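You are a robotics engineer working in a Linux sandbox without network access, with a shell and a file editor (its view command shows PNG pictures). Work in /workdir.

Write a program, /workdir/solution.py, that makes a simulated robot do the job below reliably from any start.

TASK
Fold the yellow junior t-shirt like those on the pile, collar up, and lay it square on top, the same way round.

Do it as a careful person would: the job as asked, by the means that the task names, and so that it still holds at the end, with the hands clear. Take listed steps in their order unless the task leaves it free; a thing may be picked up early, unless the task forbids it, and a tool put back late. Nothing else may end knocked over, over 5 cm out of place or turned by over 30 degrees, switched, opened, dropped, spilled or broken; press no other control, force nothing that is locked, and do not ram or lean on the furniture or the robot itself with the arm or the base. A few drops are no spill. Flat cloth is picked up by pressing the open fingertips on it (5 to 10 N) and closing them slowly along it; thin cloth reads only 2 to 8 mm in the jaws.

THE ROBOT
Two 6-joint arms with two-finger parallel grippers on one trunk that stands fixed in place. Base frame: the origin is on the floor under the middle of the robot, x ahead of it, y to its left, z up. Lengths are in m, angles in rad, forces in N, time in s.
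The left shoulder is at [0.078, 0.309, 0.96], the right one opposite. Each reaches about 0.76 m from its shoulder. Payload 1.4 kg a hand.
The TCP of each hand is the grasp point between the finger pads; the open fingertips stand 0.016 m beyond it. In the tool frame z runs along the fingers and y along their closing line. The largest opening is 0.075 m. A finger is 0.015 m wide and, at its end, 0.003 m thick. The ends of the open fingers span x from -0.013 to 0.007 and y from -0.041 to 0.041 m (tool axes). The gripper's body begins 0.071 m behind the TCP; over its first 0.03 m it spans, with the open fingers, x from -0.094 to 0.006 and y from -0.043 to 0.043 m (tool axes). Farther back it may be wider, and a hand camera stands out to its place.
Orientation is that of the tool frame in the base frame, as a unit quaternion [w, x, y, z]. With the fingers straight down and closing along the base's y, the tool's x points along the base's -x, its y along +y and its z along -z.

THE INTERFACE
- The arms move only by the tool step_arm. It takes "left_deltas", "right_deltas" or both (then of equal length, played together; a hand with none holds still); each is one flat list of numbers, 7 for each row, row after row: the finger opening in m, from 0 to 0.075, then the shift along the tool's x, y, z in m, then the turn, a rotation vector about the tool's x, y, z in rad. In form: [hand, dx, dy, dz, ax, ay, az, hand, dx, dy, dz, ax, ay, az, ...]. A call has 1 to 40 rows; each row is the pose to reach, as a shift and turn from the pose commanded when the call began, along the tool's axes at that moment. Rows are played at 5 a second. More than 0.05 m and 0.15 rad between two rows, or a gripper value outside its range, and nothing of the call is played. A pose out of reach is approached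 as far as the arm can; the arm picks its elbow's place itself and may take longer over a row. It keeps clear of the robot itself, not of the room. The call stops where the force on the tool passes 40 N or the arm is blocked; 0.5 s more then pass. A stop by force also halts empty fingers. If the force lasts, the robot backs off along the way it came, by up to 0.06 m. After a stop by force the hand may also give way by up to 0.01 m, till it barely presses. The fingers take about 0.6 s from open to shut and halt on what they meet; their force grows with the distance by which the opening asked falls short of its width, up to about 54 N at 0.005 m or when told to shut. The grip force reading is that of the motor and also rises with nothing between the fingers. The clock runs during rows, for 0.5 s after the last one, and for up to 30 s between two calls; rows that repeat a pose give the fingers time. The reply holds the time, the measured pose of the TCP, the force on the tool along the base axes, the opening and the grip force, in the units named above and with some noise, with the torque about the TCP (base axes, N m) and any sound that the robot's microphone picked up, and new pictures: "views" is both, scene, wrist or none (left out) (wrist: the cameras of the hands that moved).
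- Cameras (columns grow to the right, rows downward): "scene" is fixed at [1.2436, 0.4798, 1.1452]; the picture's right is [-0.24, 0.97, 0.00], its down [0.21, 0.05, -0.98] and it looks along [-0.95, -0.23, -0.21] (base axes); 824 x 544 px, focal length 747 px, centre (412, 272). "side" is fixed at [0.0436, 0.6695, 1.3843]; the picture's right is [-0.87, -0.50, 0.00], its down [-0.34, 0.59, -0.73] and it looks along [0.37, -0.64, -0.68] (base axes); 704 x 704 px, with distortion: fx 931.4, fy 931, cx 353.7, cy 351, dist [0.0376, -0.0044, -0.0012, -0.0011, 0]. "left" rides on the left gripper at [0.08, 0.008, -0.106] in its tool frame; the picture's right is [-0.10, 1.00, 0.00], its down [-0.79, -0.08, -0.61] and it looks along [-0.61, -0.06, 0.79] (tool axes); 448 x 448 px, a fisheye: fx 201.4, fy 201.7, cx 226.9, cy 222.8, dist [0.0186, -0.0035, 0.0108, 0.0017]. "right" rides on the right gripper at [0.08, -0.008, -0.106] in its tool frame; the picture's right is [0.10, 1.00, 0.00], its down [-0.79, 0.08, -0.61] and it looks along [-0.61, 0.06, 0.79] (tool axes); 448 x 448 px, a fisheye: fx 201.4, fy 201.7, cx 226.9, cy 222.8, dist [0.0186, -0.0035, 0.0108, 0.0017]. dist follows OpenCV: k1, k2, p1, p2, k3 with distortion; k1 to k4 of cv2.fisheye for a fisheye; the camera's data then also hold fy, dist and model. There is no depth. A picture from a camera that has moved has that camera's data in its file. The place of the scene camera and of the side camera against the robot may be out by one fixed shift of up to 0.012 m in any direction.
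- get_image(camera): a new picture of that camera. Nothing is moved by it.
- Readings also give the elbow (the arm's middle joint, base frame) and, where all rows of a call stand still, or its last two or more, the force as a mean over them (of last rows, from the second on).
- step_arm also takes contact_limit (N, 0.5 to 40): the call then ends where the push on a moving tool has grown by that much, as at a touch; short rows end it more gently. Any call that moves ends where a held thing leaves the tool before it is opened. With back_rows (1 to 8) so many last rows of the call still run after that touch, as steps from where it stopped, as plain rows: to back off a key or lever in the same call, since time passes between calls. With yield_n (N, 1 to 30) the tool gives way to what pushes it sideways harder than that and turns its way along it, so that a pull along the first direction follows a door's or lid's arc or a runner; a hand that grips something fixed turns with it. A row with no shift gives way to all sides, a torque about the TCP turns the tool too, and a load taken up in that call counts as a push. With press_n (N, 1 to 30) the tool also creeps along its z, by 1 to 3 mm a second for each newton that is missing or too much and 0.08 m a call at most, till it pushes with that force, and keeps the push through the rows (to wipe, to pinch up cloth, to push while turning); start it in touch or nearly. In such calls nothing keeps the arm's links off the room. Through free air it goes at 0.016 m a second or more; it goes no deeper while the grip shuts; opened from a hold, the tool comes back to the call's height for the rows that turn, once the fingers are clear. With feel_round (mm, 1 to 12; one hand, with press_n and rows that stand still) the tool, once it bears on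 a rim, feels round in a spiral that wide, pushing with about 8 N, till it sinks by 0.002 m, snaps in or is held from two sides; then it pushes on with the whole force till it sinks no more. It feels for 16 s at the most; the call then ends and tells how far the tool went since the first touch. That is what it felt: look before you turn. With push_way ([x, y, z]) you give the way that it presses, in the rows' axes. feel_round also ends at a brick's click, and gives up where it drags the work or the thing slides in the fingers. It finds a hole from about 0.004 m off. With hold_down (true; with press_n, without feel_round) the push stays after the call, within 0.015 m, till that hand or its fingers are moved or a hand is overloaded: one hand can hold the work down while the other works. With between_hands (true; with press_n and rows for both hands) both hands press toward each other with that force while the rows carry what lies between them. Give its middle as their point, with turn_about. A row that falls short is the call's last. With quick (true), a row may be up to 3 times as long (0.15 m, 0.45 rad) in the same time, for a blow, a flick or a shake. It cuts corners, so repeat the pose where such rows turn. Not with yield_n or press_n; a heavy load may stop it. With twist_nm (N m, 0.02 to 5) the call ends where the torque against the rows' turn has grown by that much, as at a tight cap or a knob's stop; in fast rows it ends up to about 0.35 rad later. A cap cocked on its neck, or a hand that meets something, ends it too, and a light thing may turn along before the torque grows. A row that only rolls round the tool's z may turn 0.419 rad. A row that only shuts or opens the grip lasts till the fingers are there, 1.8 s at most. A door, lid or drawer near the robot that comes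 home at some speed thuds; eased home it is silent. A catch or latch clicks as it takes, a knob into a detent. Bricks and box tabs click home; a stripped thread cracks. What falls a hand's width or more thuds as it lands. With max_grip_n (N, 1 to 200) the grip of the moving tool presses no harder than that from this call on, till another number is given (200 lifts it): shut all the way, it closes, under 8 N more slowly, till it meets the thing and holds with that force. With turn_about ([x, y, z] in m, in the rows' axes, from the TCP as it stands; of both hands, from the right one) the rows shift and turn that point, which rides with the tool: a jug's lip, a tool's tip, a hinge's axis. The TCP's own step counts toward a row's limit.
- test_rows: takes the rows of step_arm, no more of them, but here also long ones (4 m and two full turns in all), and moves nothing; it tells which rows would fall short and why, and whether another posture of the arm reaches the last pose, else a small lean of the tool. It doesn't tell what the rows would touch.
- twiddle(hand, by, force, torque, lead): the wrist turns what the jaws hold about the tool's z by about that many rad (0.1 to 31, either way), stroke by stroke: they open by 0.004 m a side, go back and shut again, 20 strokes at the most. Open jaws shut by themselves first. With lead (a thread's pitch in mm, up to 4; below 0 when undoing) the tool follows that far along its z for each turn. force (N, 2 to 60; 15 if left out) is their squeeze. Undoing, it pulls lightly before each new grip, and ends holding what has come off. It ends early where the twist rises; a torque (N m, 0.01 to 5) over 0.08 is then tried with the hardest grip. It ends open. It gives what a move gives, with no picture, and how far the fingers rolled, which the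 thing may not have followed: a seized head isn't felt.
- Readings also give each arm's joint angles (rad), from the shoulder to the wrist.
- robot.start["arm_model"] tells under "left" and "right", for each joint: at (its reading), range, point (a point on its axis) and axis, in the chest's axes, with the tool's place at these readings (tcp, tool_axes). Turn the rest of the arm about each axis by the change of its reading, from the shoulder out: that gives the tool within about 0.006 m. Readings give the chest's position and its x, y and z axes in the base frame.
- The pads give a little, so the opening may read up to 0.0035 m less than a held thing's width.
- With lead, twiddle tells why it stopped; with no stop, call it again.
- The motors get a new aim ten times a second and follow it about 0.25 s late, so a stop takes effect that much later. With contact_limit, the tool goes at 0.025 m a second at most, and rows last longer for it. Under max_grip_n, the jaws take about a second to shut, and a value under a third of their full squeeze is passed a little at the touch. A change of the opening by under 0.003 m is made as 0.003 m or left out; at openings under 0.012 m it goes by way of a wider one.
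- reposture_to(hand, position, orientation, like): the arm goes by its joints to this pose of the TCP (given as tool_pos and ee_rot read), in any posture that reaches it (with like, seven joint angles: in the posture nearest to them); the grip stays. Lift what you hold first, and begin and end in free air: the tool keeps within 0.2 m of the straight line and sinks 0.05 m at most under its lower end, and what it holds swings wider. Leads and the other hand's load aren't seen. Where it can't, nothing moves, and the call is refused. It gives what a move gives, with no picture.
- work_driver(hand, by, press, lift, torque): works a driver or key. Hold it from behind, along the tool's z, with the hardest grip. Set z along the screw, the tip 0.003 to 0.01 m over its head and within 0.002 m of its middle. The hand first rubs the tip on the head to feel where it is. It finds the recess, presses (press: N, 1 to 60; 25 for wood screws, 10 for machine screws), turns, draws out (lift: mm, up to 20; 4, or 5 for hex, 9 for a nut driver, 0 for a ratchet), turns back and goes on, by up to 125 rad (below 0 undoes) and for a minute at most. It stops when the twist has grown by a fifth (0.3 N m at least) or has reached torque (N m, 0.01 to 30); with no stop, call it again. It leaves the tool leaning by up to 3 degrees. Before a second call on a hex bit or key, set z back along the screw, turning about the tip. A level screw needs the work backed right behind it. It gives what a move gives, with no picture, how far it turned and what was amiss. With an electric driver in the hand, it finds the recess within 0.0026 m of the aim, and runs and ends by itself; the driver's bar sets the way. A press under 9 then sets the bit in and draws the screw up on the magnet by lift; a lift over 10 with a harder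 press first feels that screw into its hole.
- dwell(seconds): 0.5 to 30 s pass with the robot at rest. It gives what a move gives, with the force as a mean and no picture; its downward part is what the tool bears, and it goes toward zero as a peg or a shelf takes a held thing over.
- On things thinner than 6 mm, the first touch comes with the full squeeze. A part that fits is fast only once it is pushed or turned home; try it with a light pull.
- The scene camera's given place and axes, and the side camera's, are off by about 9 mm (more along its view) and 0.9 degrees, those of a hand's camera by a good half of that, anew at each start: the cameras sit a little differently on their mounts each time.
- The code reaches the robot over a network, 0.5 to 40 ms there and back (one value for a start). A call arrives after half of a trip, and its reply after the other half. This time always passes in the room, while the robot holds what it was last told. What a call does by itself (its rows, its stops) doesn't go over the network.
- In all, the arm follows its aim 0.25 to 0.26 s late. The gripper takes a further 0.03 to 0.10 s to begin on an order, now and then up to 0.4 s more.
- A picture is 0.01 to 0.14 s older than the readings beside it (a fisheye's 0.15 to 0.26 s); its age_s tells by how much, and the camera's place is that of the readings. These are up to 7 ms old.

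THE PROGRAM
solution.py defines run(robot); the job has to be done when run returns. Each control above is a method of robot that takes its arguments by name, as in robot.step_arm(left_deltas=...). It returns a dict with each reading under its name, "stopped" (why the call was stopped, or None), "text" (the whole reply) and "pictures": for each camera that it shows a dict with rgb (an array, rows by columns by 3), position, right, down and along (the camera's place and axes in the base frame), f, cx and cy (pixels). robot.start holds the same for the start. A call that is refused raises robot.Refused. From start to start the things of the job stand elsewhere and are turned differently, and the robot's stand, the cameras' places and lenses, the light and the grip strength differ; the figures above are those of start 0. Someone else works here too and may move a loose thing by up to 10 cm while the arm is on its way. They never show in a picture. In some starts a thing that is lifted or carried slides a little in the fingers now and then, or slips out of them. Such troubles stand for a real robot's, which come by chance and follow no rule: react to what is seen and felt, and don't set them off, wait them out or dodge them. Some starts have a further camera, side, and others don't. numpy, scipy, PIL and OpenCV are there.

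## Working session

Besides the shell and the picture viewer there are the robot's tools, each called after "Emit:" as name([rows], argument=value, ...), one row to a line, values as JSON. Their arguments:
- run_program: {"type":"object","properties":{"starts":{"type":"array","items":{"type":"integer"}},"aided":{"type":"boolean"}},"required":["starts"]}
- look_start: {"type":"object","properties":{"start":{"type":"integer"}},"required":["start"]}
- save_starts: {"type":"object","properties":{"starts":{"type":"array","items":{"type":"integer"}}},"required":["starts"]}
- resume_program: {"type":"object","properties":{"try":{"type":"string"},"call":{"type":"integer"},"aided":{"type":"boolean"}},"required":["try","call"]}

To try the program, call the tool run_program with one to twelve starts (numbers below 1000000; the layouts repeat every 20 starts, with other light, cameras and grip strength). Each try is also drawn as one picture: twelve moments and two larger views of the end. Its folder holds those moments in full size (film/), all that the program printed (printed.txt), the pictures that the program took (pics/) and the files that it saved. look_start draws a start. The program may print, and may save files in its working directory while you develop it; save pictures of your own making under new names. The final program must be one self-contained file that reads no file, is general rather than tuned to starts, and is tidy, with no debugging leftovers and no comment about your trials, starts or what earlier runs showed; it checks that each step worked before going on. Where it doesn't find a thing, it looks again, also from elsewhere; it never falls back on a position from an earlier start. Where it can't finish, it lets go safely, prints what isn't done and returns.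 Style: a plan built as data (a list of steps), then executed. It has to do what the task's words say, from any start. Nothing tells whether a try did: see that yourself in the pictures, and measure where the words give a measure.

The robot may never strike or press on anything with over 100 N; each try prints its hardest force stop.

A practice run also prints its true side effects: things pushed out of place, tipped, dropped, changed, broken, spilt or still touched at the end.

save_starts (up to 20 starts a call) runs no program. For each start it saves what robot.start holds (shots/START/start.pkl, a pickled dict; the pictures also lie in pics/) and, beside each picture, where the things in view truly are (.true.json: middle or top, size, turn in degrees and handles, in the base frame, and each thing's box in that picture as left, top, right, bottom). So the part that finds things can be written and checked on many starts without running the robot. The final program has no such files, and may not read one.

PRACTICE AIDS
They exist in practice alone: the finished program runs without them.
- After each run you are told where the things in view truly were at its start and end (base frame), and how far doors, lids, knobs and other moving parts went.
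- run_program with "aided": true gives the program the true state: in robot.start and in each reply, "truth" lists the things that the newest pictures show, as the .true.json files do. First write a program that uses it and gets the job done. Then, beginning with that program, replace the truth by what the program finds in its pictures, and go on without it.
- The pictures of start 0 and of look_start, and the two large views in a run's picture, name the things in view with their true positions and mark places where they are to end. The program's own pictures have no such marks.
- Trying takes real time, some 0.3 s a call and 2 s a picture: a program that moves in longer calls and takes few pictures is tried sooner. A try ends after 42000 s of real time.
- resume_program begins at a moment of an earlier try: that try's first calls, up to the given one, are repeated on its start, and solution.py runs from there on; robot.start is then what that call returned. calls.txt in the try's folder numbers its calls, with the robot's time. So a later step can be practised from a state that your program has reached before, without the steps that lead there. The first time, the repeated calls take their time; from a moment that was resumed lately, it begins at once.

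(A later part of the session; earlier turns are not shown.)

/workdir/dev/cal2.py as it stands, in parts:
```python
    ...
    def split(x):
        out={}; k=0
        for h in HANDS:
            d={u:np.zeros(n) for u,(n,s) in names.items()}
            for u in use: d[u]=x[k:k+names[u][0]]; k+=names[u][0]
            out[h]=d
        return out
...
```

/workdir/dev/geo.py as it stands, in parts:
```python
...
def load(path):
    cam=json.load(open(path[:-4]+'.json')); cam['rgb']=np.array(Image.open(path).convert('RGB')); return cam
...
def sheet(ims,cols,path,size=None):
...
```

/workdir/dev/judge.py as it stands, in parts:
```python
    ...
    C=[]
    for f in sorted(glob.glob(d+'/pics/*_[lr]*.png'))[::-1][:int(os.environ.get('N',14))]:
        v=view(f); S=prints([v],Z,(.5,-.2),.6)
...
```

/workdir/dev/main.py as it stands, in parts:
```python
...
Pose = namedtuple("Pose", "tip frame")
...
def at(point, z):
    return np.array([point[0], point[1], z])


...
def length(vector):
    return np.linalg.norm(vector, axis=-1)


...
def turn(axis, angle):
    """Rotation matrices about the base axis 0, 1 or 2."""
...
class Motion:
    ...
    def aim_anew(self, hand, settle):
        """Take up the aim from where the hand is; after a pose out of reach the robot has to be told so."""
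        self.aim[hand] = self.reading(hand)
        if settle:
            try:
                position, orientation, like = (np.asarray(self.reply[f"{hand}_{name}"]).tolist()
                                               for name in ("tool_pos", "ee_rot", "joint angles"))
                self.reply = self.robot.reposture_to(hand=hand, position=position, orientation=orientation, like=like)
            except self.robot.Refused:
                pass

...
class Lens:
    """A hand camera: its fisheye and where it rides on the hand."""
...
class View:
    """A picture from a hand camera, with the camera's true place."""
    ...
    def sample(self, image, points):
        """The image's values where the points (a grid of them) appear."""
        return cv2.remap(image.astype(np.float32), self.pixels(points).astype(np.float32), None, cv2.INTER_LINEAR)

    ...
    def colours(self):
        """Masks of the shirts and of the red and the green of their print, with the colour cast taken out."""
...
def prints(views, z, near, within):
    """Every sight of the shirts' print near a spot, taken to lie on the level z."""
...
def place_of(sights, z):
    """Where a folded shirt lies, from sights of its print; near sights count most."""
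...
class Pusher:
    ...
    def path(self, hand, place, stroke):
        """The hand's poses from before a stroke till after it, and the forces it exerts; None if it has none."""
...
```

View /workdir/v/s.png

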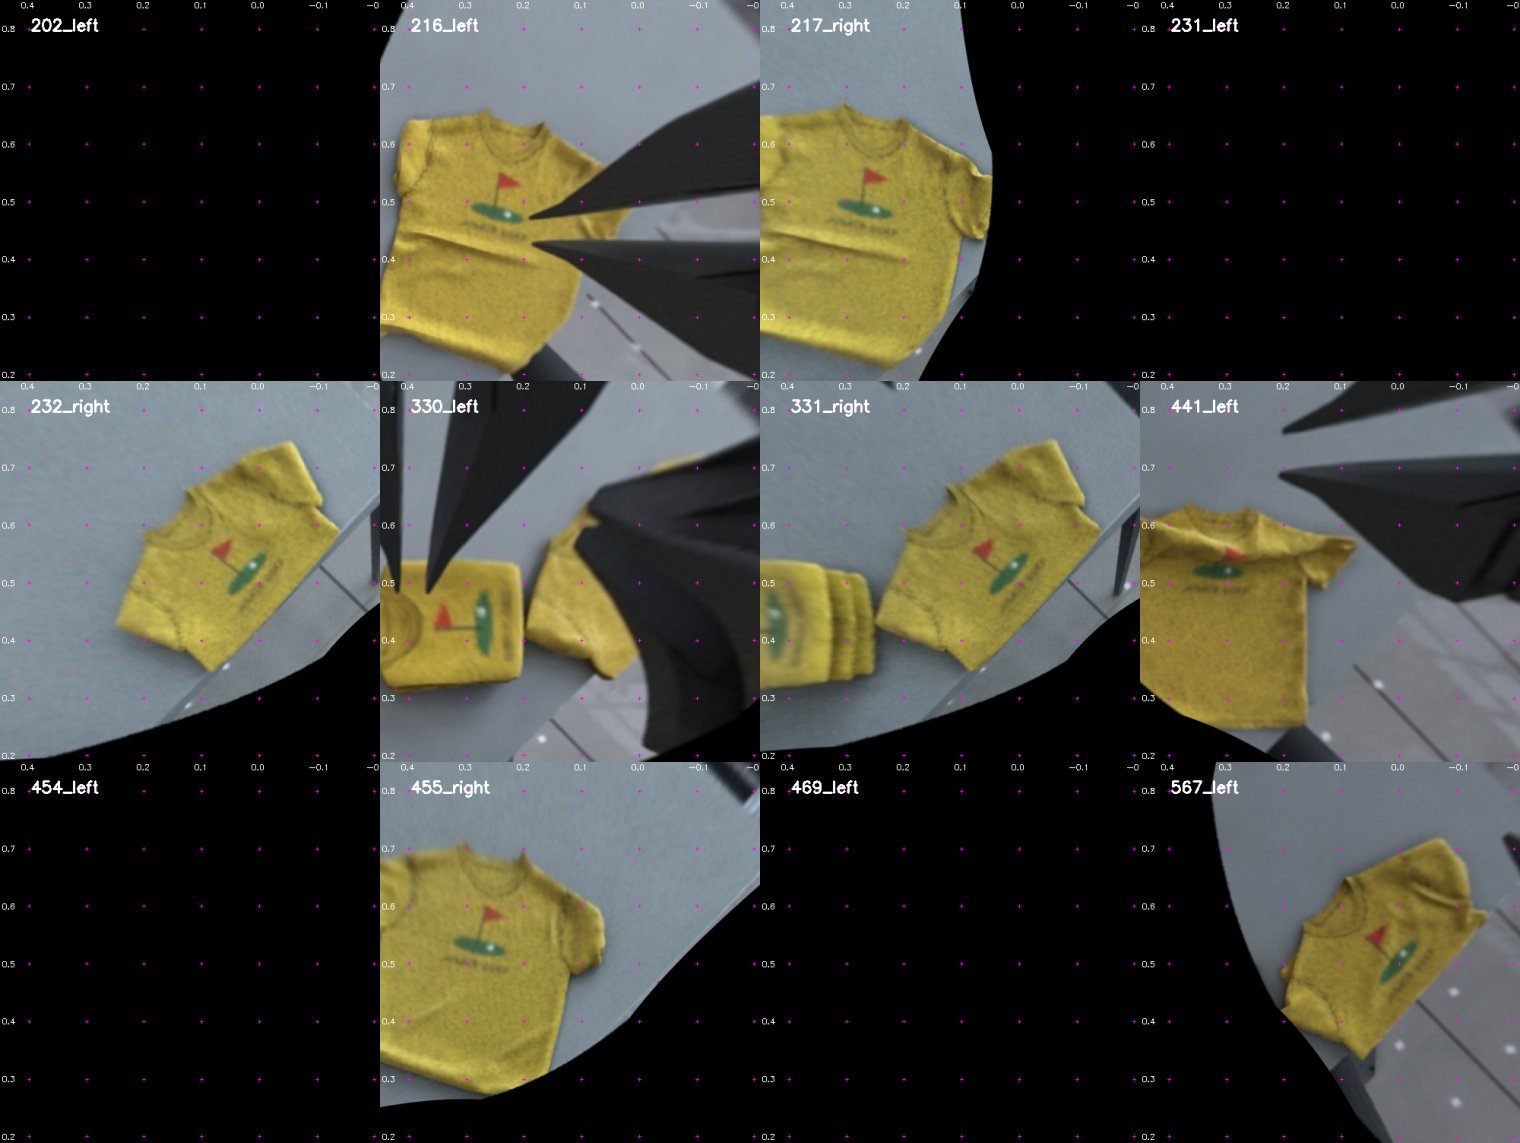

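```bash
cd /workdir/dev; cat > stage.py <<'EOF'
#!/usr/bin/env python3
"""stage.py half|flat size RUN [starts]: top view (collar up) of the last look at the half-folded / flat shirt in unaided runs"""
import sys,os,glob
from main import *
import geo
def view(f):
    c=geo.load(f); v=View.__new__(View); v.rgb=c['rgb']; v.position=np.array(c['position'])
    v.lens=Lens(c,Pose(np.zeros(3),np.eye(3))); v.axes=v.lens.mount.frame; v.clear=v.lens.clear>0; v.yellow,v.red,v.green=v.colours(); return v
ims=[]; what=sys.argv[1]; Z=.753 if what=='half' else .743; n=440; R=.23 if what=='half' else .3; K=int(os.environ.get('K',1))
for d in sorted(glob.glob(f'/workdir/runs/{int(sys.argv[3]):03d}_start*')):
    s=d.split('start')[1]
    if sys.argv[4:] and s not in sys.argv[4:]: continue
    C=[]
    for f in sorted(glob.glob(d+'/pics/*_[lr]*.png'))[::-1]:
        k=int(os.path.basename(f)[:3])
        if C and k<C[0][4]-3: break
        v=view(f)
        for S in prints([v],Z,(.5,.1),.3):
            p=place_of([S],Z); a=np.linspace(R,-R,n); g=np.stack(np.meshgrid(a-(0 if what=='half' else .11),a,[0.],indexing='ij'),-1)[:,:,0]@turn(2,p.heading).T+at(p.middle,Z)
            Y=lambda x,y: v.sample(v.yellow,(at(p.middle,Z)+turn(2,p.heading)@[x,y,0])[None,None])[0,0]>.5
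            N=lambda x,y: v.sample(v.clear&~v.yellow,(at(p.middle,Z)+turn(2,p.heading)@[x,y,0])[None,None])[0,0]>.5
            ok=Y(.04,.15) and Y(.04,-.15) and (N(-.2,0) if what=='half' else Y(-.25,0))
            if ok:
                clear=v.sample(v.clear,g)[60:-60,40:-40].mean(); C.append((length(at(v.position-p.middle,0))+3*(1-clear),f,v,g,k))
    for _,f,v,g,k in sorted(C,key=lambda c:c[0])[:K]:
        im=v.sample(v.rgb,g).astype('u1'); im=np.clip(im*(150/np.median(im[n//2-40:n//2+40,n//2-60:n//2+60,0])),0,255).astype('u1')
        cv2.putText(im,'%s %s'%(s,os.path.basename(f)[:5]),(5,18),0,.6,(255,255,255),2); ims.append(im)
geo.sheet(ims,4,'/workdir/v/s.png',int(sys.argv[2]))
EOF
rm -f ../v/s.png; python3 stage.py half 420 110
```

```text
(no output)
```

View /workdir/v/s.png

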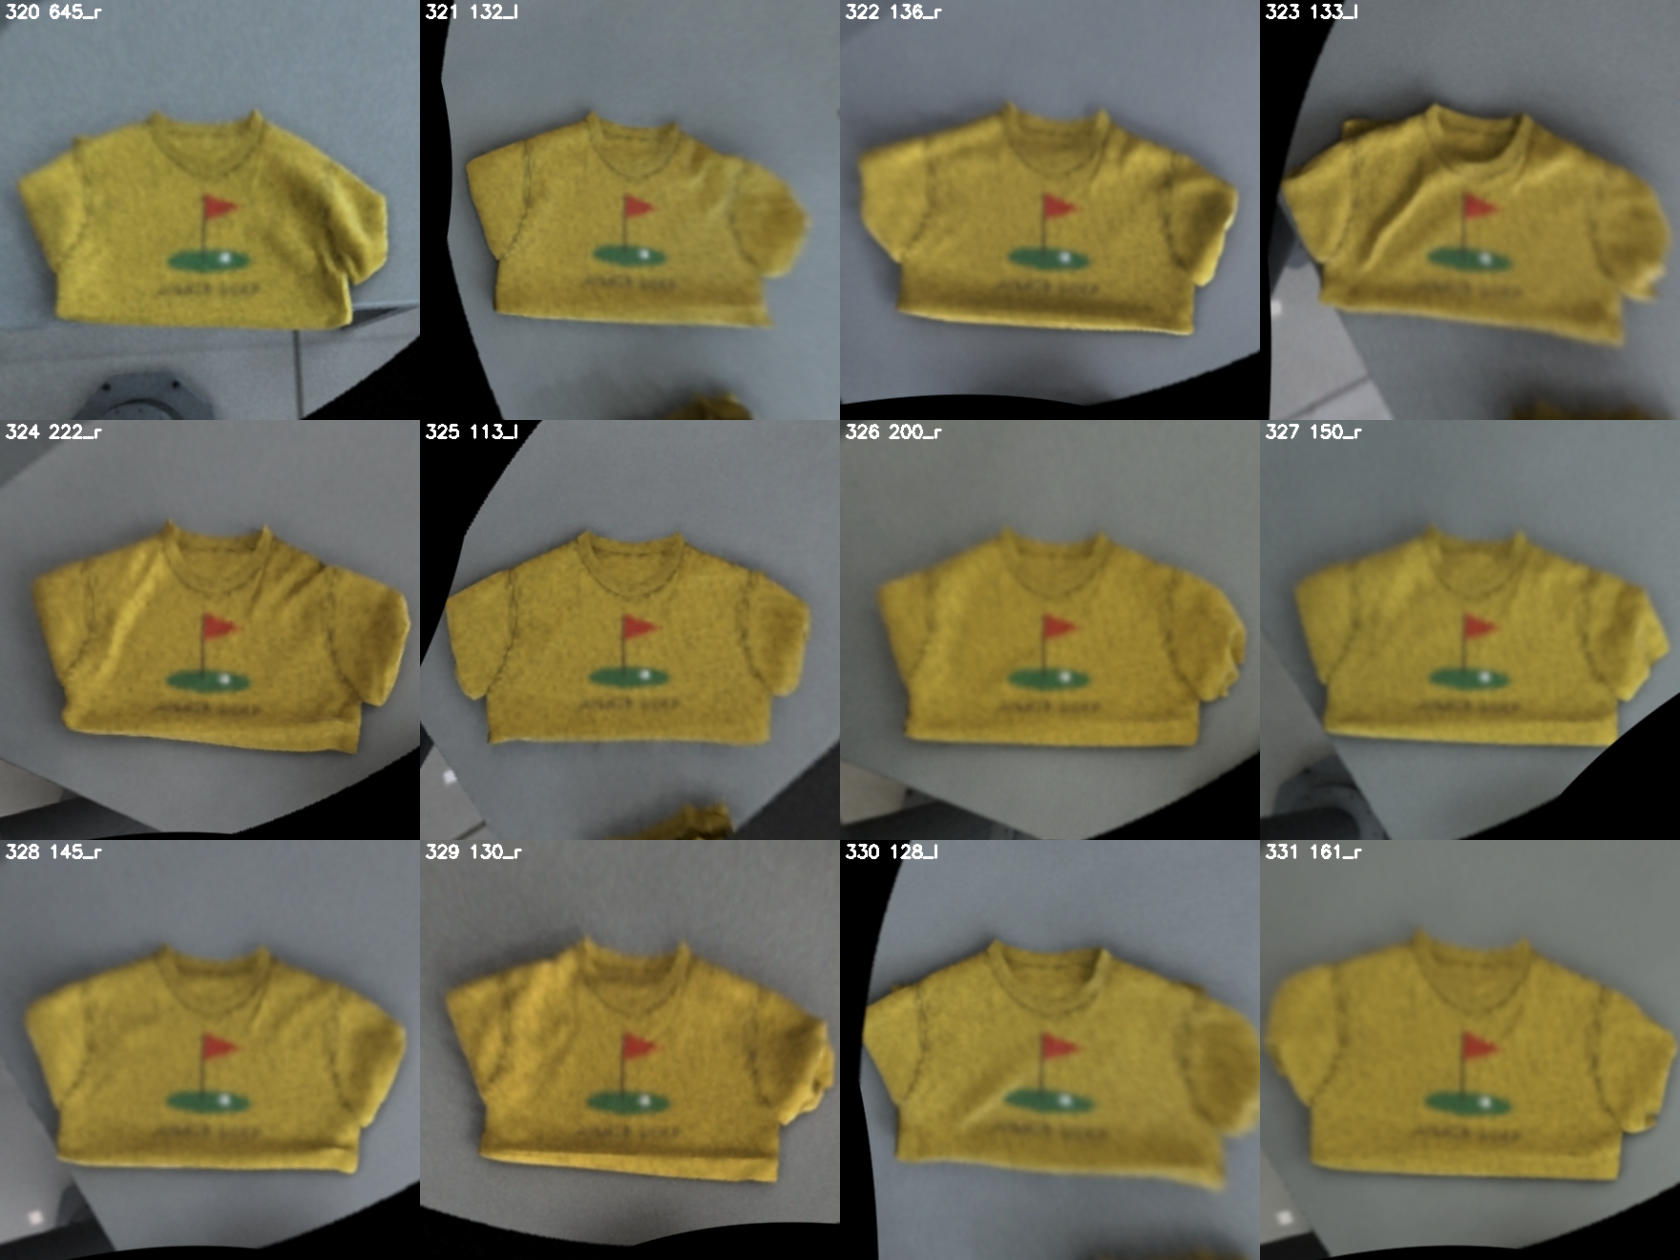

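```bash
cd /workdir/dev; for d in ../runs/10[789]_start*; do echo -n "$(basename $d) "; grep -h "truth\|final" $d/log.txt | tail -4 | sed -E 's/.*top ([0-9.]+).*/\1/' | tr '\n' ' '; grep -h "bulges" $d/log.txt | sed 's/array//g; s/ //g' | tr '\n' ' ' | cut -c1-170; echo; done; cat relief.py; grep -h final ../runs/109_start262/log.txt
```

```text
107_start240 0.766 0.835 0.83 0.831 bulges[([-27.,81.]),([-87.,-81.])] bulges[] 

107_start241 0.771 0.839 0.832 0.832 bulges[([-87.,75.]),([-95.,-75.]),([-41.,76.]),([5.,80.])] bulges[] 

107_start243 0.841 0.832 0.83 0.83 bulges[([-94.,-80.]),([-89.,76.]),([-97.,-34.])] bulges[([24.,-33.])] 

107_start244 0.774 0.842 0.84 0.839 bulges[([-95.,-69.])] bulges[] 

107_start246 0.769 0.848 0.842 0.842 bulges[([47.,82.]),([-25.,79.]),([41.,18.])] bulges[] 

107_start247 0.77 0.841 0.834 0.834 bulges[([-66.,70.])] bulges[] 

107_start253 0.846 0.834 0.831 0.832 bulges[([-95.,-78.])] bulges[([-95.,-73.]),([-98.,71.]),([-50.,-82.])] 

107_start254 0.843 0.835 0.831 0.832 bulges[([-88.,-65.]),([-88.,-19.]),([-45.,-82.]),([-99.,70.]),([-100.,25.]),([-14.,7.]),([39.,66.])] bulges[([-89.,-71.]),([38.,68.]),([-101.,58.])] 

107_start256 0.773 0.779 0.838 0.839 bulges[] 

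107_start258 0.848 0.835 0.834 0.834 bulges[([-92.,72.]),([-101.,27.])] bulges[([-92.,70.])] 

107_start259 0.776 0.851 0.839 0.839 bulges[([-65.,77.]),([-96.,43.])] bulges[] 

107_start280 0.772 0.836 0.829 0.829 bulges[([-86.,82.]),([-102.,-82.])] bulges[] 

108_start242 0.767 0.848 0.831 0.831 bulges[([-98.,70.]),([48.,82.]),([-52.,74.]),([2.,78.]),([-102.,-75.])] bulges[] 

108_start245 0.768 0.844 0.836 0.836 bulges[([-89.,81.]),([-101.,-73.])] bulges[] 

108_start248 0.762 0.842 0.835 0.835 bulges[([-75.,73.]),([-16.,-58.]),([-30.,65.]),([-81.,-76.]),([20.,72.])] bulges[] 

108_start249 0.775 0.845 0.833 0.832 bulges[([-87.,82.])] bulges[] 

108_start250 0.854 0.837 0.832 0.832 bulges[([-91.,78.])] bulges[([-96.,-70.])] 

108_start251 0.772 0.838 0.831 0.832 bulges[([-89.,76.]),([-86.,-80.]),([-43.,74.])] bulges[] 

108_start252 0.762 0.85 0.833 0.834 bulges[([-102.,70.]),([-101.,-67.]),([-99.,-21.]),([-97.,25.])] bulges[] 

108_start255 0.781 0.843 0.833 0.834 bulges[([-101.,-72.])] bulges[] 

108_start260 0.765 0.768 0.765 0.067 
108_start264 0.858 0.843 0.842 0.842 bulges[([-63.,-72.]),([-93.,71.]),([-79.,-29.]),([-48.,64.]),([-100.,12.]),([-22.,-51.]),([13.,80.])] bulges[([-86.,69.]),([-62.,-60.]),([-21.,-79.]),([-41.,78.]),([-1.,-

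108_start266 0.848 0.845 0.845 0.845 bulges[([9.,-42.]),([-92.,-55.]),([3.,3.]),([-52.,-77.])] bulges[([19.,-67.]),([-89.,-52.])] 

108_start278 0.843 0.781 0.766 
109_start260 0.844 0.832 0.831 0.831 bulges[([53.,64.]),([-43.,68.]),([2.,59.]),([-102.,-78.])] bulges[([61.,61.]),([10.,73.])] 

109_start262 0.769 0.843 0.837 0.837 bulges[([-102.,-70.])] bulges[] 

109_start264 0.846 0.834 0.835 0.835 bulges[([-80.,68.]),([-95.,-67.])] bulges[([-86.,78.])] 

109_start266 0.773 0.775 0.77 0.77 
109_start267 0.846 0.835 0.834 0.835 bulges[([-75.,-65.]),([-88.,61.])] bulges[([-75.,-44.]),([-87.,1.])] 

109_start268 0.764 0.841 0.83 0.831 bulges[([-87.,-65.]),([-13.,65.]),([32.,68.]),([-93.,62.])] bulges[] 

109_start269 0.846 0.836 0.832 0.832 bulges[([-102.,73.]),([-102.,-76.])] bulges[([9.,-29.])] 

109_start270 0.838 0.837 0.832 0.832 bulges[([-91.,69.])] bulges[([-84.,-71.])] 

109_start273 0.844 0.833 0.83 0.83 bulges[([-79.,-66.]),([-76.,82.]),([-30.,77.]),([-91.,-22.]),([-33.,-72.]),([-86.,38.]),([9.,-4.]),([77.,78.]),([36.,33.]),([15.,79.]),([42.,-36.])] bulges[([26.,12.]),([

109_start278 0.843 0.835 0.836 0.836 bulges[([-26.,78.]),([28.,82.]),([-89.,-73.]),([-71.,68.]),([-75.,-8.]),([74.,80.])] bulges[([40.,-38.])] 

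109_start284 0.779 0.84 0.831 0.832 bulges[([-81.,82.]),([-66.,-60.]),([28.,67.]),([-36.,73.])] bulges[] 

109_start300 0.771 0.839 0.834 0.833 bulges[([-60.,-70.]),([-52.,78.]),([-72.,-26.]),([54.,79.]),([8.,74.]),([90.,52.])] bulges[] 

#!/usr/bin/env python3
"""relief.py size RUN..: stereo height maps of the laid shirt"""
from devrun import *
from geo import sheet
from laid import rel
def relief(views,place,R=.15,cell=.002,levels=np.arange(-.016,.07,.002)):
    a=np.arange(R,-R-1e-6,-cell); g=np.stack(np.meshgrid(a,a,[0.],indexing='ij'),-1)[:,:,0]@turn(2,place.heading).T+at(place.middle,PILE_TOP)
    logs=[np.log(v.rgb[...,:2].mean(-1)+8).astype('f4') for v in views]; S=[]
    for h in levels:
        F=[];W=[]
        for v,l in zip(views,logs):
            x=v.sample(l,g+h*UP); x=x-cv2.GaussianBlur(x,(0,0),2.); x/=np.sqrt(cv2.GaussianBlur(x*x,(0,0),2.)+1e-5)
            w=v.sample(v.yellow,g+h*UP); F.append(x*w)
        s=sum(F)**2-sum(f*f for f in F); S.append(cv2.GaussianBlur(s,(0,0),2.5)/12)
    S=ndimage.gaussian_filter1d(np.array(S),.8,axis=0)
    return levels[S.argmax(0)],S.max(0)
if __name__=='__main__':
  ims=[]
  for r in sys.argv[2:]:
   for d in sorted(glob.glob(f'/workdir/runs/{r}*' if '_' in r else f'/workdir/runs/{int(r):03d}_start*')):
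    job,_=load(os.path.basename(d),'laid'); sh,pl=truth(job); t=time.time(); H,C=relief(job.calibration.views[-4:],pl)
    im=cv2.applyColorMap(np.clip((H+.016)/.076*255,0,255).astype('u1'),cv2.COLORMAP_TURBO)[...,::-1].copy(); im[C<.08]=128
    im=cv2.resize(im,(400,400),interpolation=cv2.INTER_NEAREST); cv2.rectangle(im,(74,47),(326,353),(255,255,255),1)
    cv2.putText(im,d[14:].replace('_start','/')+' top %d'%((sh['top_z']-PILE_TOP)*1e3),(5,18),0,.6,(255,255,255),2); ims.append(im)
  bar=cv2.applyColorMap(np.repeat(np.linspace(255,0,400).astype('u1')[:,None],400,1),cv2.COLORMAP_TURBO)[...,::-1].copy()
  for h in range(0,60,10): cv2.putText(bar,str(h),(5,int(400-(h+16)/76*400)+5),0,.6,(0,0,0),2)
  sheet(ims+[bar],5,'/workdir/v/s.png',int(sys.argv[1]))
  final open 0.31 hem [[0.515, -0.312, 0.805], [0.464, -0.36, 0.812]] sleeves [[0.445, -0.312, 0.803], [0.443, -0.359, 0.818]] neck [0.533, -0.359, 0.804] corners [[0.376, -0.18, 0.821], [0.289, -0.339, 0.817], [0.476, -0.444, 0.81], [0.569, -0.269, 0.807]] top 0.837 (0.429 -0.308 -26) (0.427 -0.304 -25) (0.428 -0.308 -25)
```

```bash
cd /workdir/dev; rm -f ../v/s.png; timeout 550 python3 relief.py 300 107_start24 107_start25 109_start26 109_start27 2>&1 | tail -3
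```

```text
    f=sorted(glob.glob(f'/workdir/runs/{run}/ck_{tag}_*.pkl'),key=os.path.getmtime)[-1]; job,extra,n,T=pickle.load(open(f,'rb'))
      ~~~~~~~~~~~~~~~~~~~~~~~~~~~~~~~~~~~~~~~~~~~~~~~~~~~~~~~~~~~~~~~~~~~~~~~~~~~~~^^^^
IndexError: list index out of range
```

View /workdir/v/s.png

```text
The path /workdir/v/s.png does not exist. Please provide a valid path.
```

```bash
cd /workdir/dev; rm -f ../v/s.png; timeout 550 python3 relief.py 300 107_start24 107_start25 109_start262 109_start264 109_start267 109_start268 109_start269 109_start27 2>&1 | tail -3
```

```text
(no output)
```

View /workdir/v/s.png

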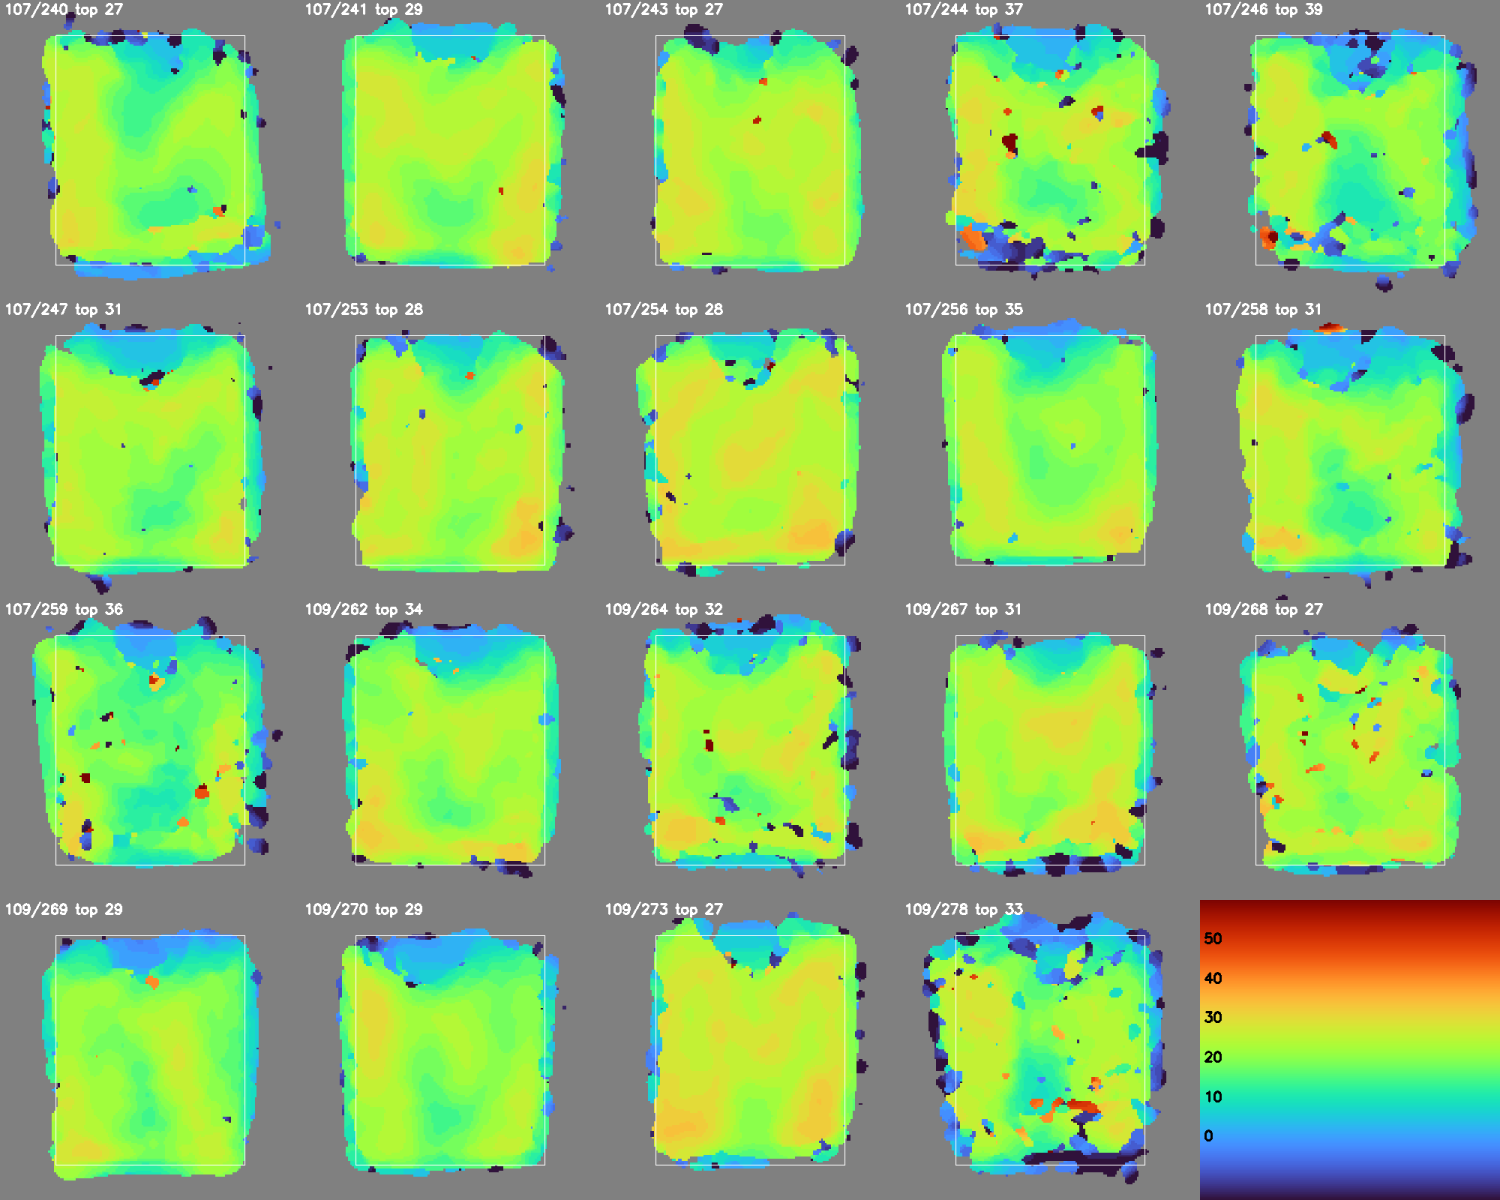

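```bash
cd /workdir/dev; cat > raw.py <<'EOF'
#!/usr/bin/env python3
"""raw.py size cols run/pic ...: raw pictures"""
import sys,geo,cv2,numpy as np,glob
from PIL import Image
ims=[]
for a in sys.argv[3:]:
    d,ps=a.split('/')
    for p in ps.split(','):
        f=glob.glob(f'/workdir/runs/{d}/pics/{p}*.png')[0]; im=np.array(Image.open(f).convert('RGB'))
        if im.shape[0]==448: im=cv2.resize(im[0:330,60:390],(500,500),interpolation=cv2.INTER_CUBIC)
        cv2.putText(im,d[-3:]+' '+p,(5,20),0,.7,(255,255,255),2); ims.append(im)
geo.sheet(ims,int(sys.argv[2]),'/workdir/v/s.png',int(sys.argv[1]))
EOF
ls ../runs/110_start330/pics/*.png | xargs -n1 basename | tr '\n' ' ' | cut -c400-; rm -f ../v/s.png; python3 raw.py 400 4 110_start330/127_l,127_r,128_l,128_r,142_l,142_r,143_l,143_r,170_l,170_r,171_l,171_r
```

```text
t.png 053_left.png 053_right.png 055_left.png 055_right.png 056_left.png 056_right.png 074_left.png 074_right.png 092_left.png 092_right.png 109_left.png 109_right.png 110_left.png 110_right.png 111_left.png 111_right.png 124_left.png 124_right.png 126_left.png 126_right.png 127_left.png 127_right.png 128_left.png 128_right.png 129_left.png 129_right.png 141_left.png 141_right.png 143_left.png 143_right.png 161_left.png 161_right.png 162_left.png 162_right.png 170_left.png 170_right.png 171_left.png 171_right.png 187_left.png 187_right.png 202_left.png 202_right.png 217_left.png 217_right.png Traceback (most recent call last):
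  File "/workdir/dev/raw.py", line 9, in <module>
    f=glob.glob(f'/workdir/runs/{d}/pics/{p}*.png')[0]; im=np.array(Image.open(f).convert('RGB'))
      ~~~~~~~~~~~~~~~~~~~~~~~~~~~~~~~~~~~~~~~~~~~~~^^^
IndexError: list index out of range
```

View /workdir/v/s.png

```text
The path /workdir/v/s.png does not exist. Please provide a valid path.
```

```bash
cd /workdir/dev; rm -f ../v/s.png; python3 raw.py 400 4 110_start330/128_l,128_r,129_l,129_r,141_l,141_r,143_l,143_r,170_l,170_r,171_l,171_r
```

```text
(no output)
```

View /workdir/v/s.png

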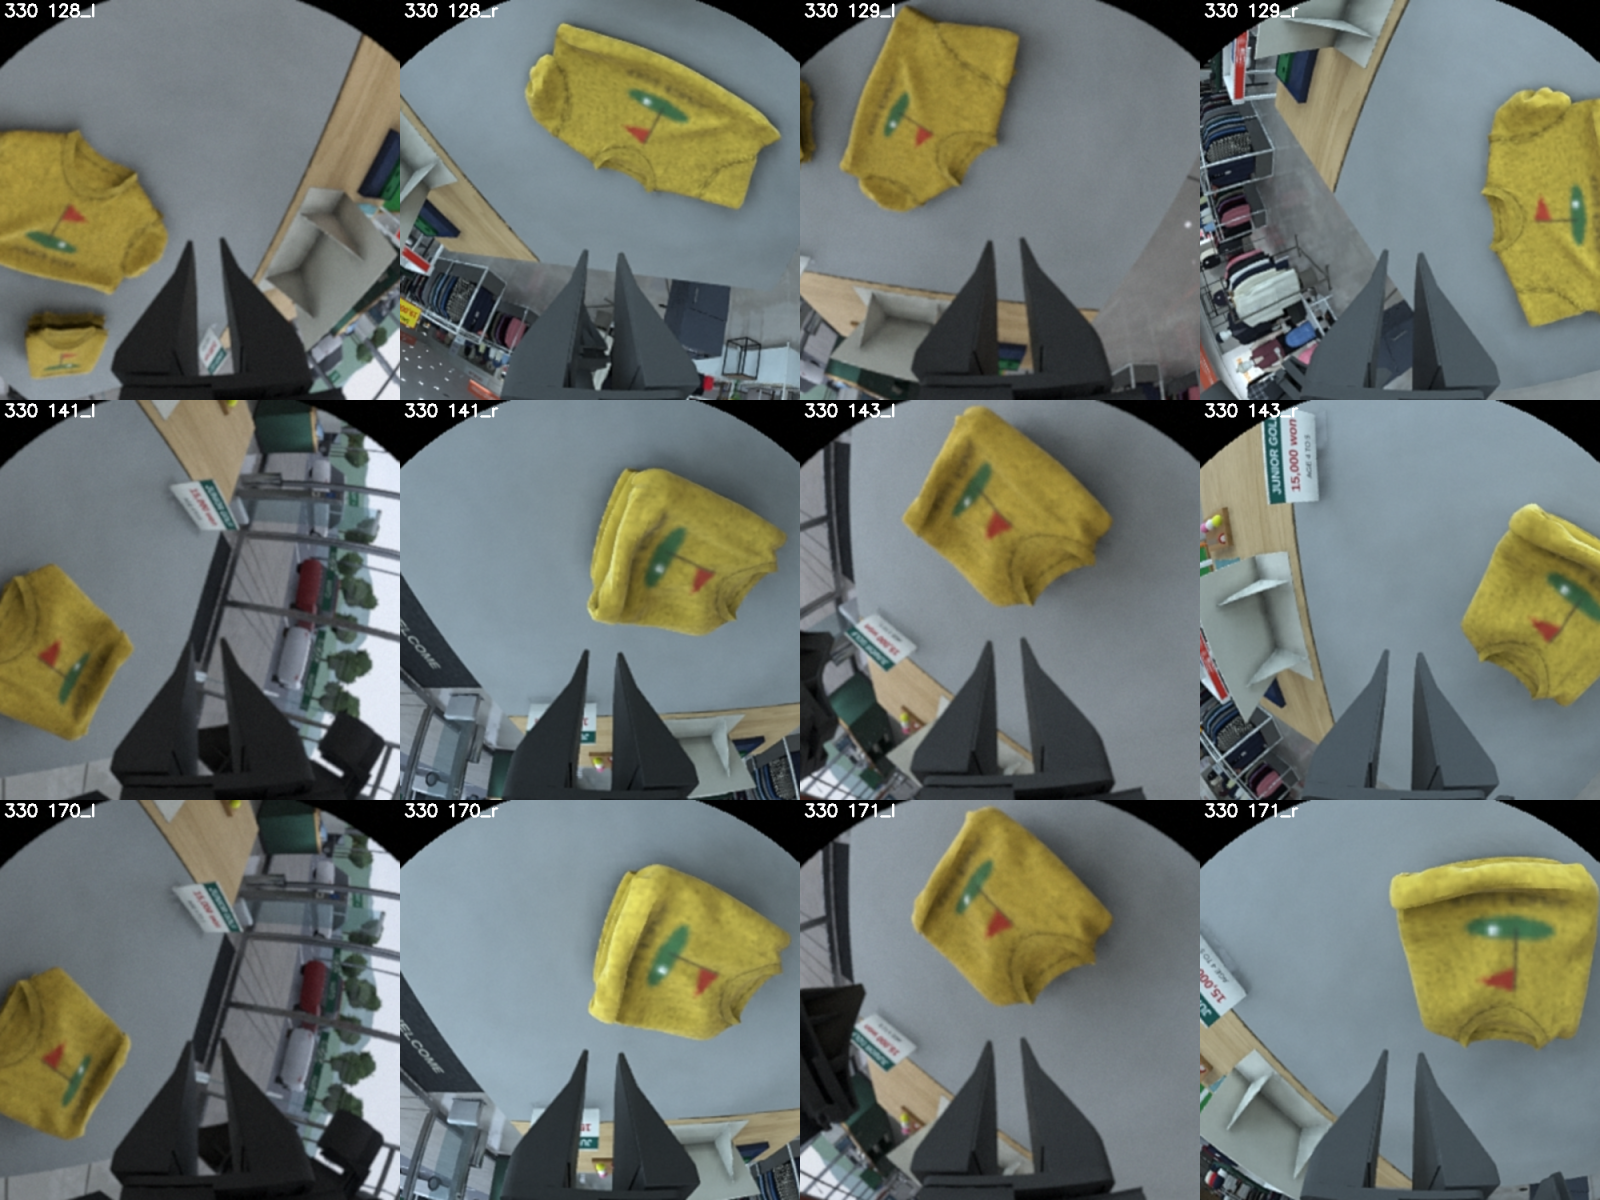

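```bash
cd /workdir/dev; ls ../runs/109_start267/ | tr '\n' ' '; echo; sed -n '/>> fold_in_half/,/>> pat_down/p' ../runs/109_start267/log.txt | cut -c1-260 | grep -v "^ *[0-9]* *step\|sink" | head -70; df -h /workdir | tail -1; cat laid.py | head -40
```

```text
calls.txt ck_hang2_80.2_0.324_-0.190.pkl ck_hang4_113.8_0.518_-0.030.pkl ck_hang6_253.7_0.439_0.051.pkl ck_hang8_306.9_0.402_-0.327.pkl ck_heap_59.2_0.508_0.031.pkl ck_hem_99.2_0.432_-0.010.pkl ck_laid_326.6_0.396_-0.347.pkl ck_laid_352.5_0.396_-0.347.pkl ck_laid_378.3_0.398_-0.348.pkl ck_print_238.3_0.428_-0.002.pkl ck_print_285.3_0.407_0.010.pkl film film.png log.txt pics printed.txt solution.py 
>> fold_in_half
  [109] step_arm t=235.0 real=3 rows=12 stop=None l:[0.528, 0.192, 1.006] F[-4, 1, -2] g0.0151 r:[0.383, 0.039, 1.026] F[1, 1, 0] g0.0151
  [110] step_arm t=238.3 real=3 rows=13 stop=None l:[0.428, 0.256, 1.033] F[3, -1, 2] g0.0151 r:[0.471, -0.002, 1.032] F[2, 3, 1] g0.0151
  truth open 0.83 hem [[0.292, 0.284, 0.697], [0.293, -0.024, 0.697]] sleeves [[0.57, -0.035, 0.741], [0.564, 0.296, 0.741]] neck [0.673, 0.128, 0.745] corners [[0.608, 0.314, 0.755], [0.282, 0.28, 0.698], [0.292, -0.029, 0.718], [0.618, -0.055, 0.75]] top 0.7
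== CK print call 110 t=238.3
   flat Place(middle=array([0.571, 0.133, 0.   ]), heading=np.float64(3.8472805205524985e-06)) [-0.156  0.164] 1.0 0.12351999999999999
   take cost 0.00
  [111] step_arm t=241.7 real=2 rows=8 stop=None l:[0.453, 0.27, 0.906] F[-4, 1, -1] g0.0319 r:[0.451, -0.011, 0.911] F[-8, -4, -2] g0.0319
  [112] step_arm t=243.6 real=1 rows=7 stop=None l:[0.463, 0.269, 0.79] F[0, 0, 1] g0.0319 r:[0.454, -0.009, 0.792] F[0, 0, 2] g0.0319
  [113] step_arm t=245.0 real=15 rows=4 stop=None l:[0.463, 0.27, 0.761] F[1, -1, 10] g0.0322 r:[0.454, -0.009, 0.76] F[1, 2, 4] g0.0319
  [114] step_arm t=248.1 real=76 rows=8 stop=None l:[0.458, 0.27, 0.76] F[2, 0, 10] g0.0032 r:[0.448, -0.01, 0.759] F[1, 1, 10] g0.0032
   took [0.0032, 0.0032]
  [115] step_arm t=252.5 real=91 rows=18 stop=None l:[0.443, 0.228, 1.045] F[0, 0, -2] g0.0032 r:[0.659, 0.057, 1.056] F[0, 0, 1] g0.0032
   width 0.276 tension 0.007
  [116] step_arm t=253.7 real=21 rows=3 stop=None l:[0.439, 0.23, 1.05] F[5, 0, 2] g0.0032 r:[0.67, 0.051, 1.054] F[-9, -5, -3] g0.0032
   width 0.296 tension 0.010
== CK hang6 call 118 t=253.7
  [119] step_arm t=258.5 real=98 rows=21 stop=None l:[0.304, 0.024, 0.775] F[-2, 3, 2] g0.0032 r:[0.559, -0.127, 0.772] F[4, 2, 0] g0.0029
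  [120] step_arm t=260.7 real=41 rows=3 stop=None l:[0.306, 0.021, 0.775] F[0, 0, 0] g0.0302 r:[0.557, -0.124, 0.772] F[-1, 0, 0] g0.0299
  [121] step_arm t=262.0 real=14 rows=3 stop=None l:[0.286, 0.027, 0.813] F[-1, 3, -1] g0.0302 r:[0.558, -0.154, 0.809] F[-1, -1, -1] g0.0299
  [122] step_arm t=263.3 real=1 rows=4 stop=None l:[0.285, 0.029, 0.903] F[0, 0, -1] g0.0302 r:[0.558, -0.154, 0.908] F[5, 1, -1] g0.0299
>> fetch_pile
  [123] step_arm t=266.9 real=4 rows=15 stop=None l:[0.372, 0.427, 0.979] F[1, 1, 0] g0.0142 r:[0.454, -0.217, 0.927] F[7, 1, 1] g0.0165
>> fold_onto_pile
  [124] step_arm t=268.1 real=2 rows=3 stop=None l:[0.372, 0.427, 0.979] F[1, 0, -1] g0.0142 r:[0.454, -0.217, 0.927] F[1, 0, -1] g0.0165
  [125] step_arm t=273.6 real=4 rows=24 stop=None l:[0.416, -0.293, 1.004] F[-4, 8, -1] g0.0142 r:[0.361, -0.42, 0.979] F[2, 0, 1] g0.0165
  [126] step_arm t=280.2 real=5 rows=28 stop=None l:[0.561, 0.162, 1.066] F[1, 0, -1] g0.0142 r:[0.419, 0.015, 1.064] F[-4, -4, -4] g0.0165
  [127] step_arm t=285.3 real=4 rows=22 stop=None l:[0.407, 0.149, 1.04] F[3, -2, 3] g0.0142 r:[0.486, 0.01, 1.018] F[-4, -3, -2] g0.0165
  truth open 0.51 hem [[0.408, 0.195, 0.742], [0.674, 0.018, 0.748]] sleeves [[0.643, -0.065, 0.741], [0.335, 0.139, 0.741]] neck [0.55, 0.122, 0.746] corners [[0.408, 0.195, 0.742], [0.299, 0.034, 0.751], [0.562, -0.147, 0.749], [0.674, 0.018, 0.748]] top 0.7
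== CK print call 127 t=285.3
   half Place(middle=array([0.489, 0.041, 0.   ]), heading=np.float64(0.9968482219793956)) -0.11730104400824734 0.10579725280864564 (np.float64(-0.12043312814139454), np.float64(0.10579725280864564)) 1.0
   edge -0.117 aside -0.007
   take cost 0.00
  [128] step_arm t=293.7 real=5 rows=29 stop=None l:[0.441, 0.138, 0.9] F[-4, 0, -1] g0.0739 r:[0.351, -0.003, 0.898] F[3, 3, 0] g0.0739
  [129] step_arm t=295.6 real=5 rows=7 stop=None l:[0.451, 0.134, 0.784] F[0, -1, 1] g0.0739 r:[0.354, 0.003, 0.784] F[-1, 0, 2] g0.0739
  [130] step_arm t=296.8 real=25 rows=3 stop=None l:[0.45, 0.133, 0.762] F[1, 1, 7] g0.0739 r:[0.359, 0.012, 0.764] F[-1, -2, 8] g0.0739
  [131] step_arm t=301.1 real=108 rows=8 stop=None l:[0.444, 0.135, 0.76] F[-1, 2, 13] g0.0061 r:[0.355, 0.013, 0.762] F[0, 0, 9] g0.0072
   took [0.0061, 0.0072]
  [132] step_arm t=306.9 real=163 rows=25 stop=None l:[0.402, -0.177, 1.169] F[-5, 5, -6] g0.0061 r:[0.347, -0.327, 1.153] F[2, 2, 2] g0.007
== CK hang8 call 134 t=306.9
  [135] step_arm t=313.7 real=222 rows=30 stop=None l:[0.396, -0.186, 0.858] F[1, -2, -2] g0.0061 r:[0.342, -0.331, 0.846] F[0, 0, -3] g0.007
  [136] step_arm t=315.0 real=38 rows=3 stop=None l:[0.397, -0.184, 0.858] F[1, -2, -1] g0.0252 r:[0.341, -0.333, 0.846] F[1, 0, -2] g0.0249
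  [137] step_arm t=316.2 real=27 rows=3 stop=None l:[0.375, -0.146, 0.883] F[2, -4, -2] g0.0252 r:[0.306, -0.338, 0.882] F[0, 0, -3] g0.0249
  [138] step_arm t=317.1 real=7 rows=2 stop=None l:[0.372, -0.142, 0.91] F[1, -1, -4] g0.0252 r:[0.305, -0.338, 0.904] F[-2, 1, -2] g0.0249
>> pat_down
/dev/vda        252G   37G   45G  46% /
#!/usr/bin/env python3
"""laid.py MODE size rundirs: top views (collar up) of the half-folded (h), laid (l) state, raw pictures (r); prints sizes against the pile"""
from devrun import *
from geo import sheet
def top(v,place,z,R,n=400):
    a=np.linspace(R,-R,n); g=np.stack(np.meshgrid(a,a,[0.],indexing='ij'),-1)[:,:,0]@turn(2,place.heading).T+at(place.middle,z)
    return v.sample(v.rgb,g).astype('u1'),lambda p:tuple(((R-((np.array(p)[:3]-at(place.middle,0))@turn(2,place.heading))[1::-1])/(2*R)*(n-1)).astype(int).tolist())
def rel(p,pl): return np.round((np.array(p)-at(pl.middle,PILE_TOP))@turn(2,pl.heading)*1e3).astype(int).tolist()
if __name__=='__main__':
  ims=[]; mode=sys.argv[1]
  for run in sys.argv[3:]:
    if '_' not in run: runs=[os.path.basename(d) for d in sorted(glob.glob(f'/workdir/runs/{int(run):03d}_start*'))]
    else: runs=[run]
    for run in runs:
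      for k in mode:
        try: job,_=load(run,{'h':'print','l':'laid','r':'laid','L':'laid','R':'laid'}[k])
        except IndexError: continue
        sh,pl=truth(job); V=job.calibration.views[-4:]; V=sorted(V,key=lambda v:length(at(v.position-job.middle,0)))
        if k in'rR':
            for v in (V if k=='R' else V[-1:]):
                c=v.pixels(at(pl.middle,.8)); ims.append(cv2.resize(cv2.getRectSubPix(v.rgb,(230,230),tuple(map(float,c))),(400,400),interpolation=cv2.INTER_CUBIC))
            continue
        place=Place(job.middle,job.half_site.heading) if k=='h' else pl
        for v in V[:2 if k=='L' else 1]:
            im,px=top(v,place,.755 if k=='h' else .825,.25 if k=='h' else .16)
            if k!='h': cv2.polylines(im,[np.array([px(p) for p in pile_points(pl)[[0,2,8,6]]])],True,(255,0,255),1)
            for p,c in zip(list(sh['own_corners'])+[sh['neck']],[(0,0,0),(0,0,0),(255,0,0),(0,0,255),(255,255,255)]): cv2.circle(im,px(p),3,c,-1)
            for p in sh['corners']: cv2.circle(im,px(p),3,(0,255,255),1)
            cv2.putText(im,run.replace('_start','/'),(5,18),0,.6,(255,255,255),2); ims.append(im)
        if k in 'lL': print(run,'mid',rel(sh['centre'],pl),'size',sh.get('size'),'yaw',sh.get('yaw'),'corners',[rel(p,pl) for p in sh['corners']],'top',sh['top_z'])
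  sheet(ims,int(os.environ.get("C",4)),'/workdir/v/s.png',int(sys.argv[2]))
```

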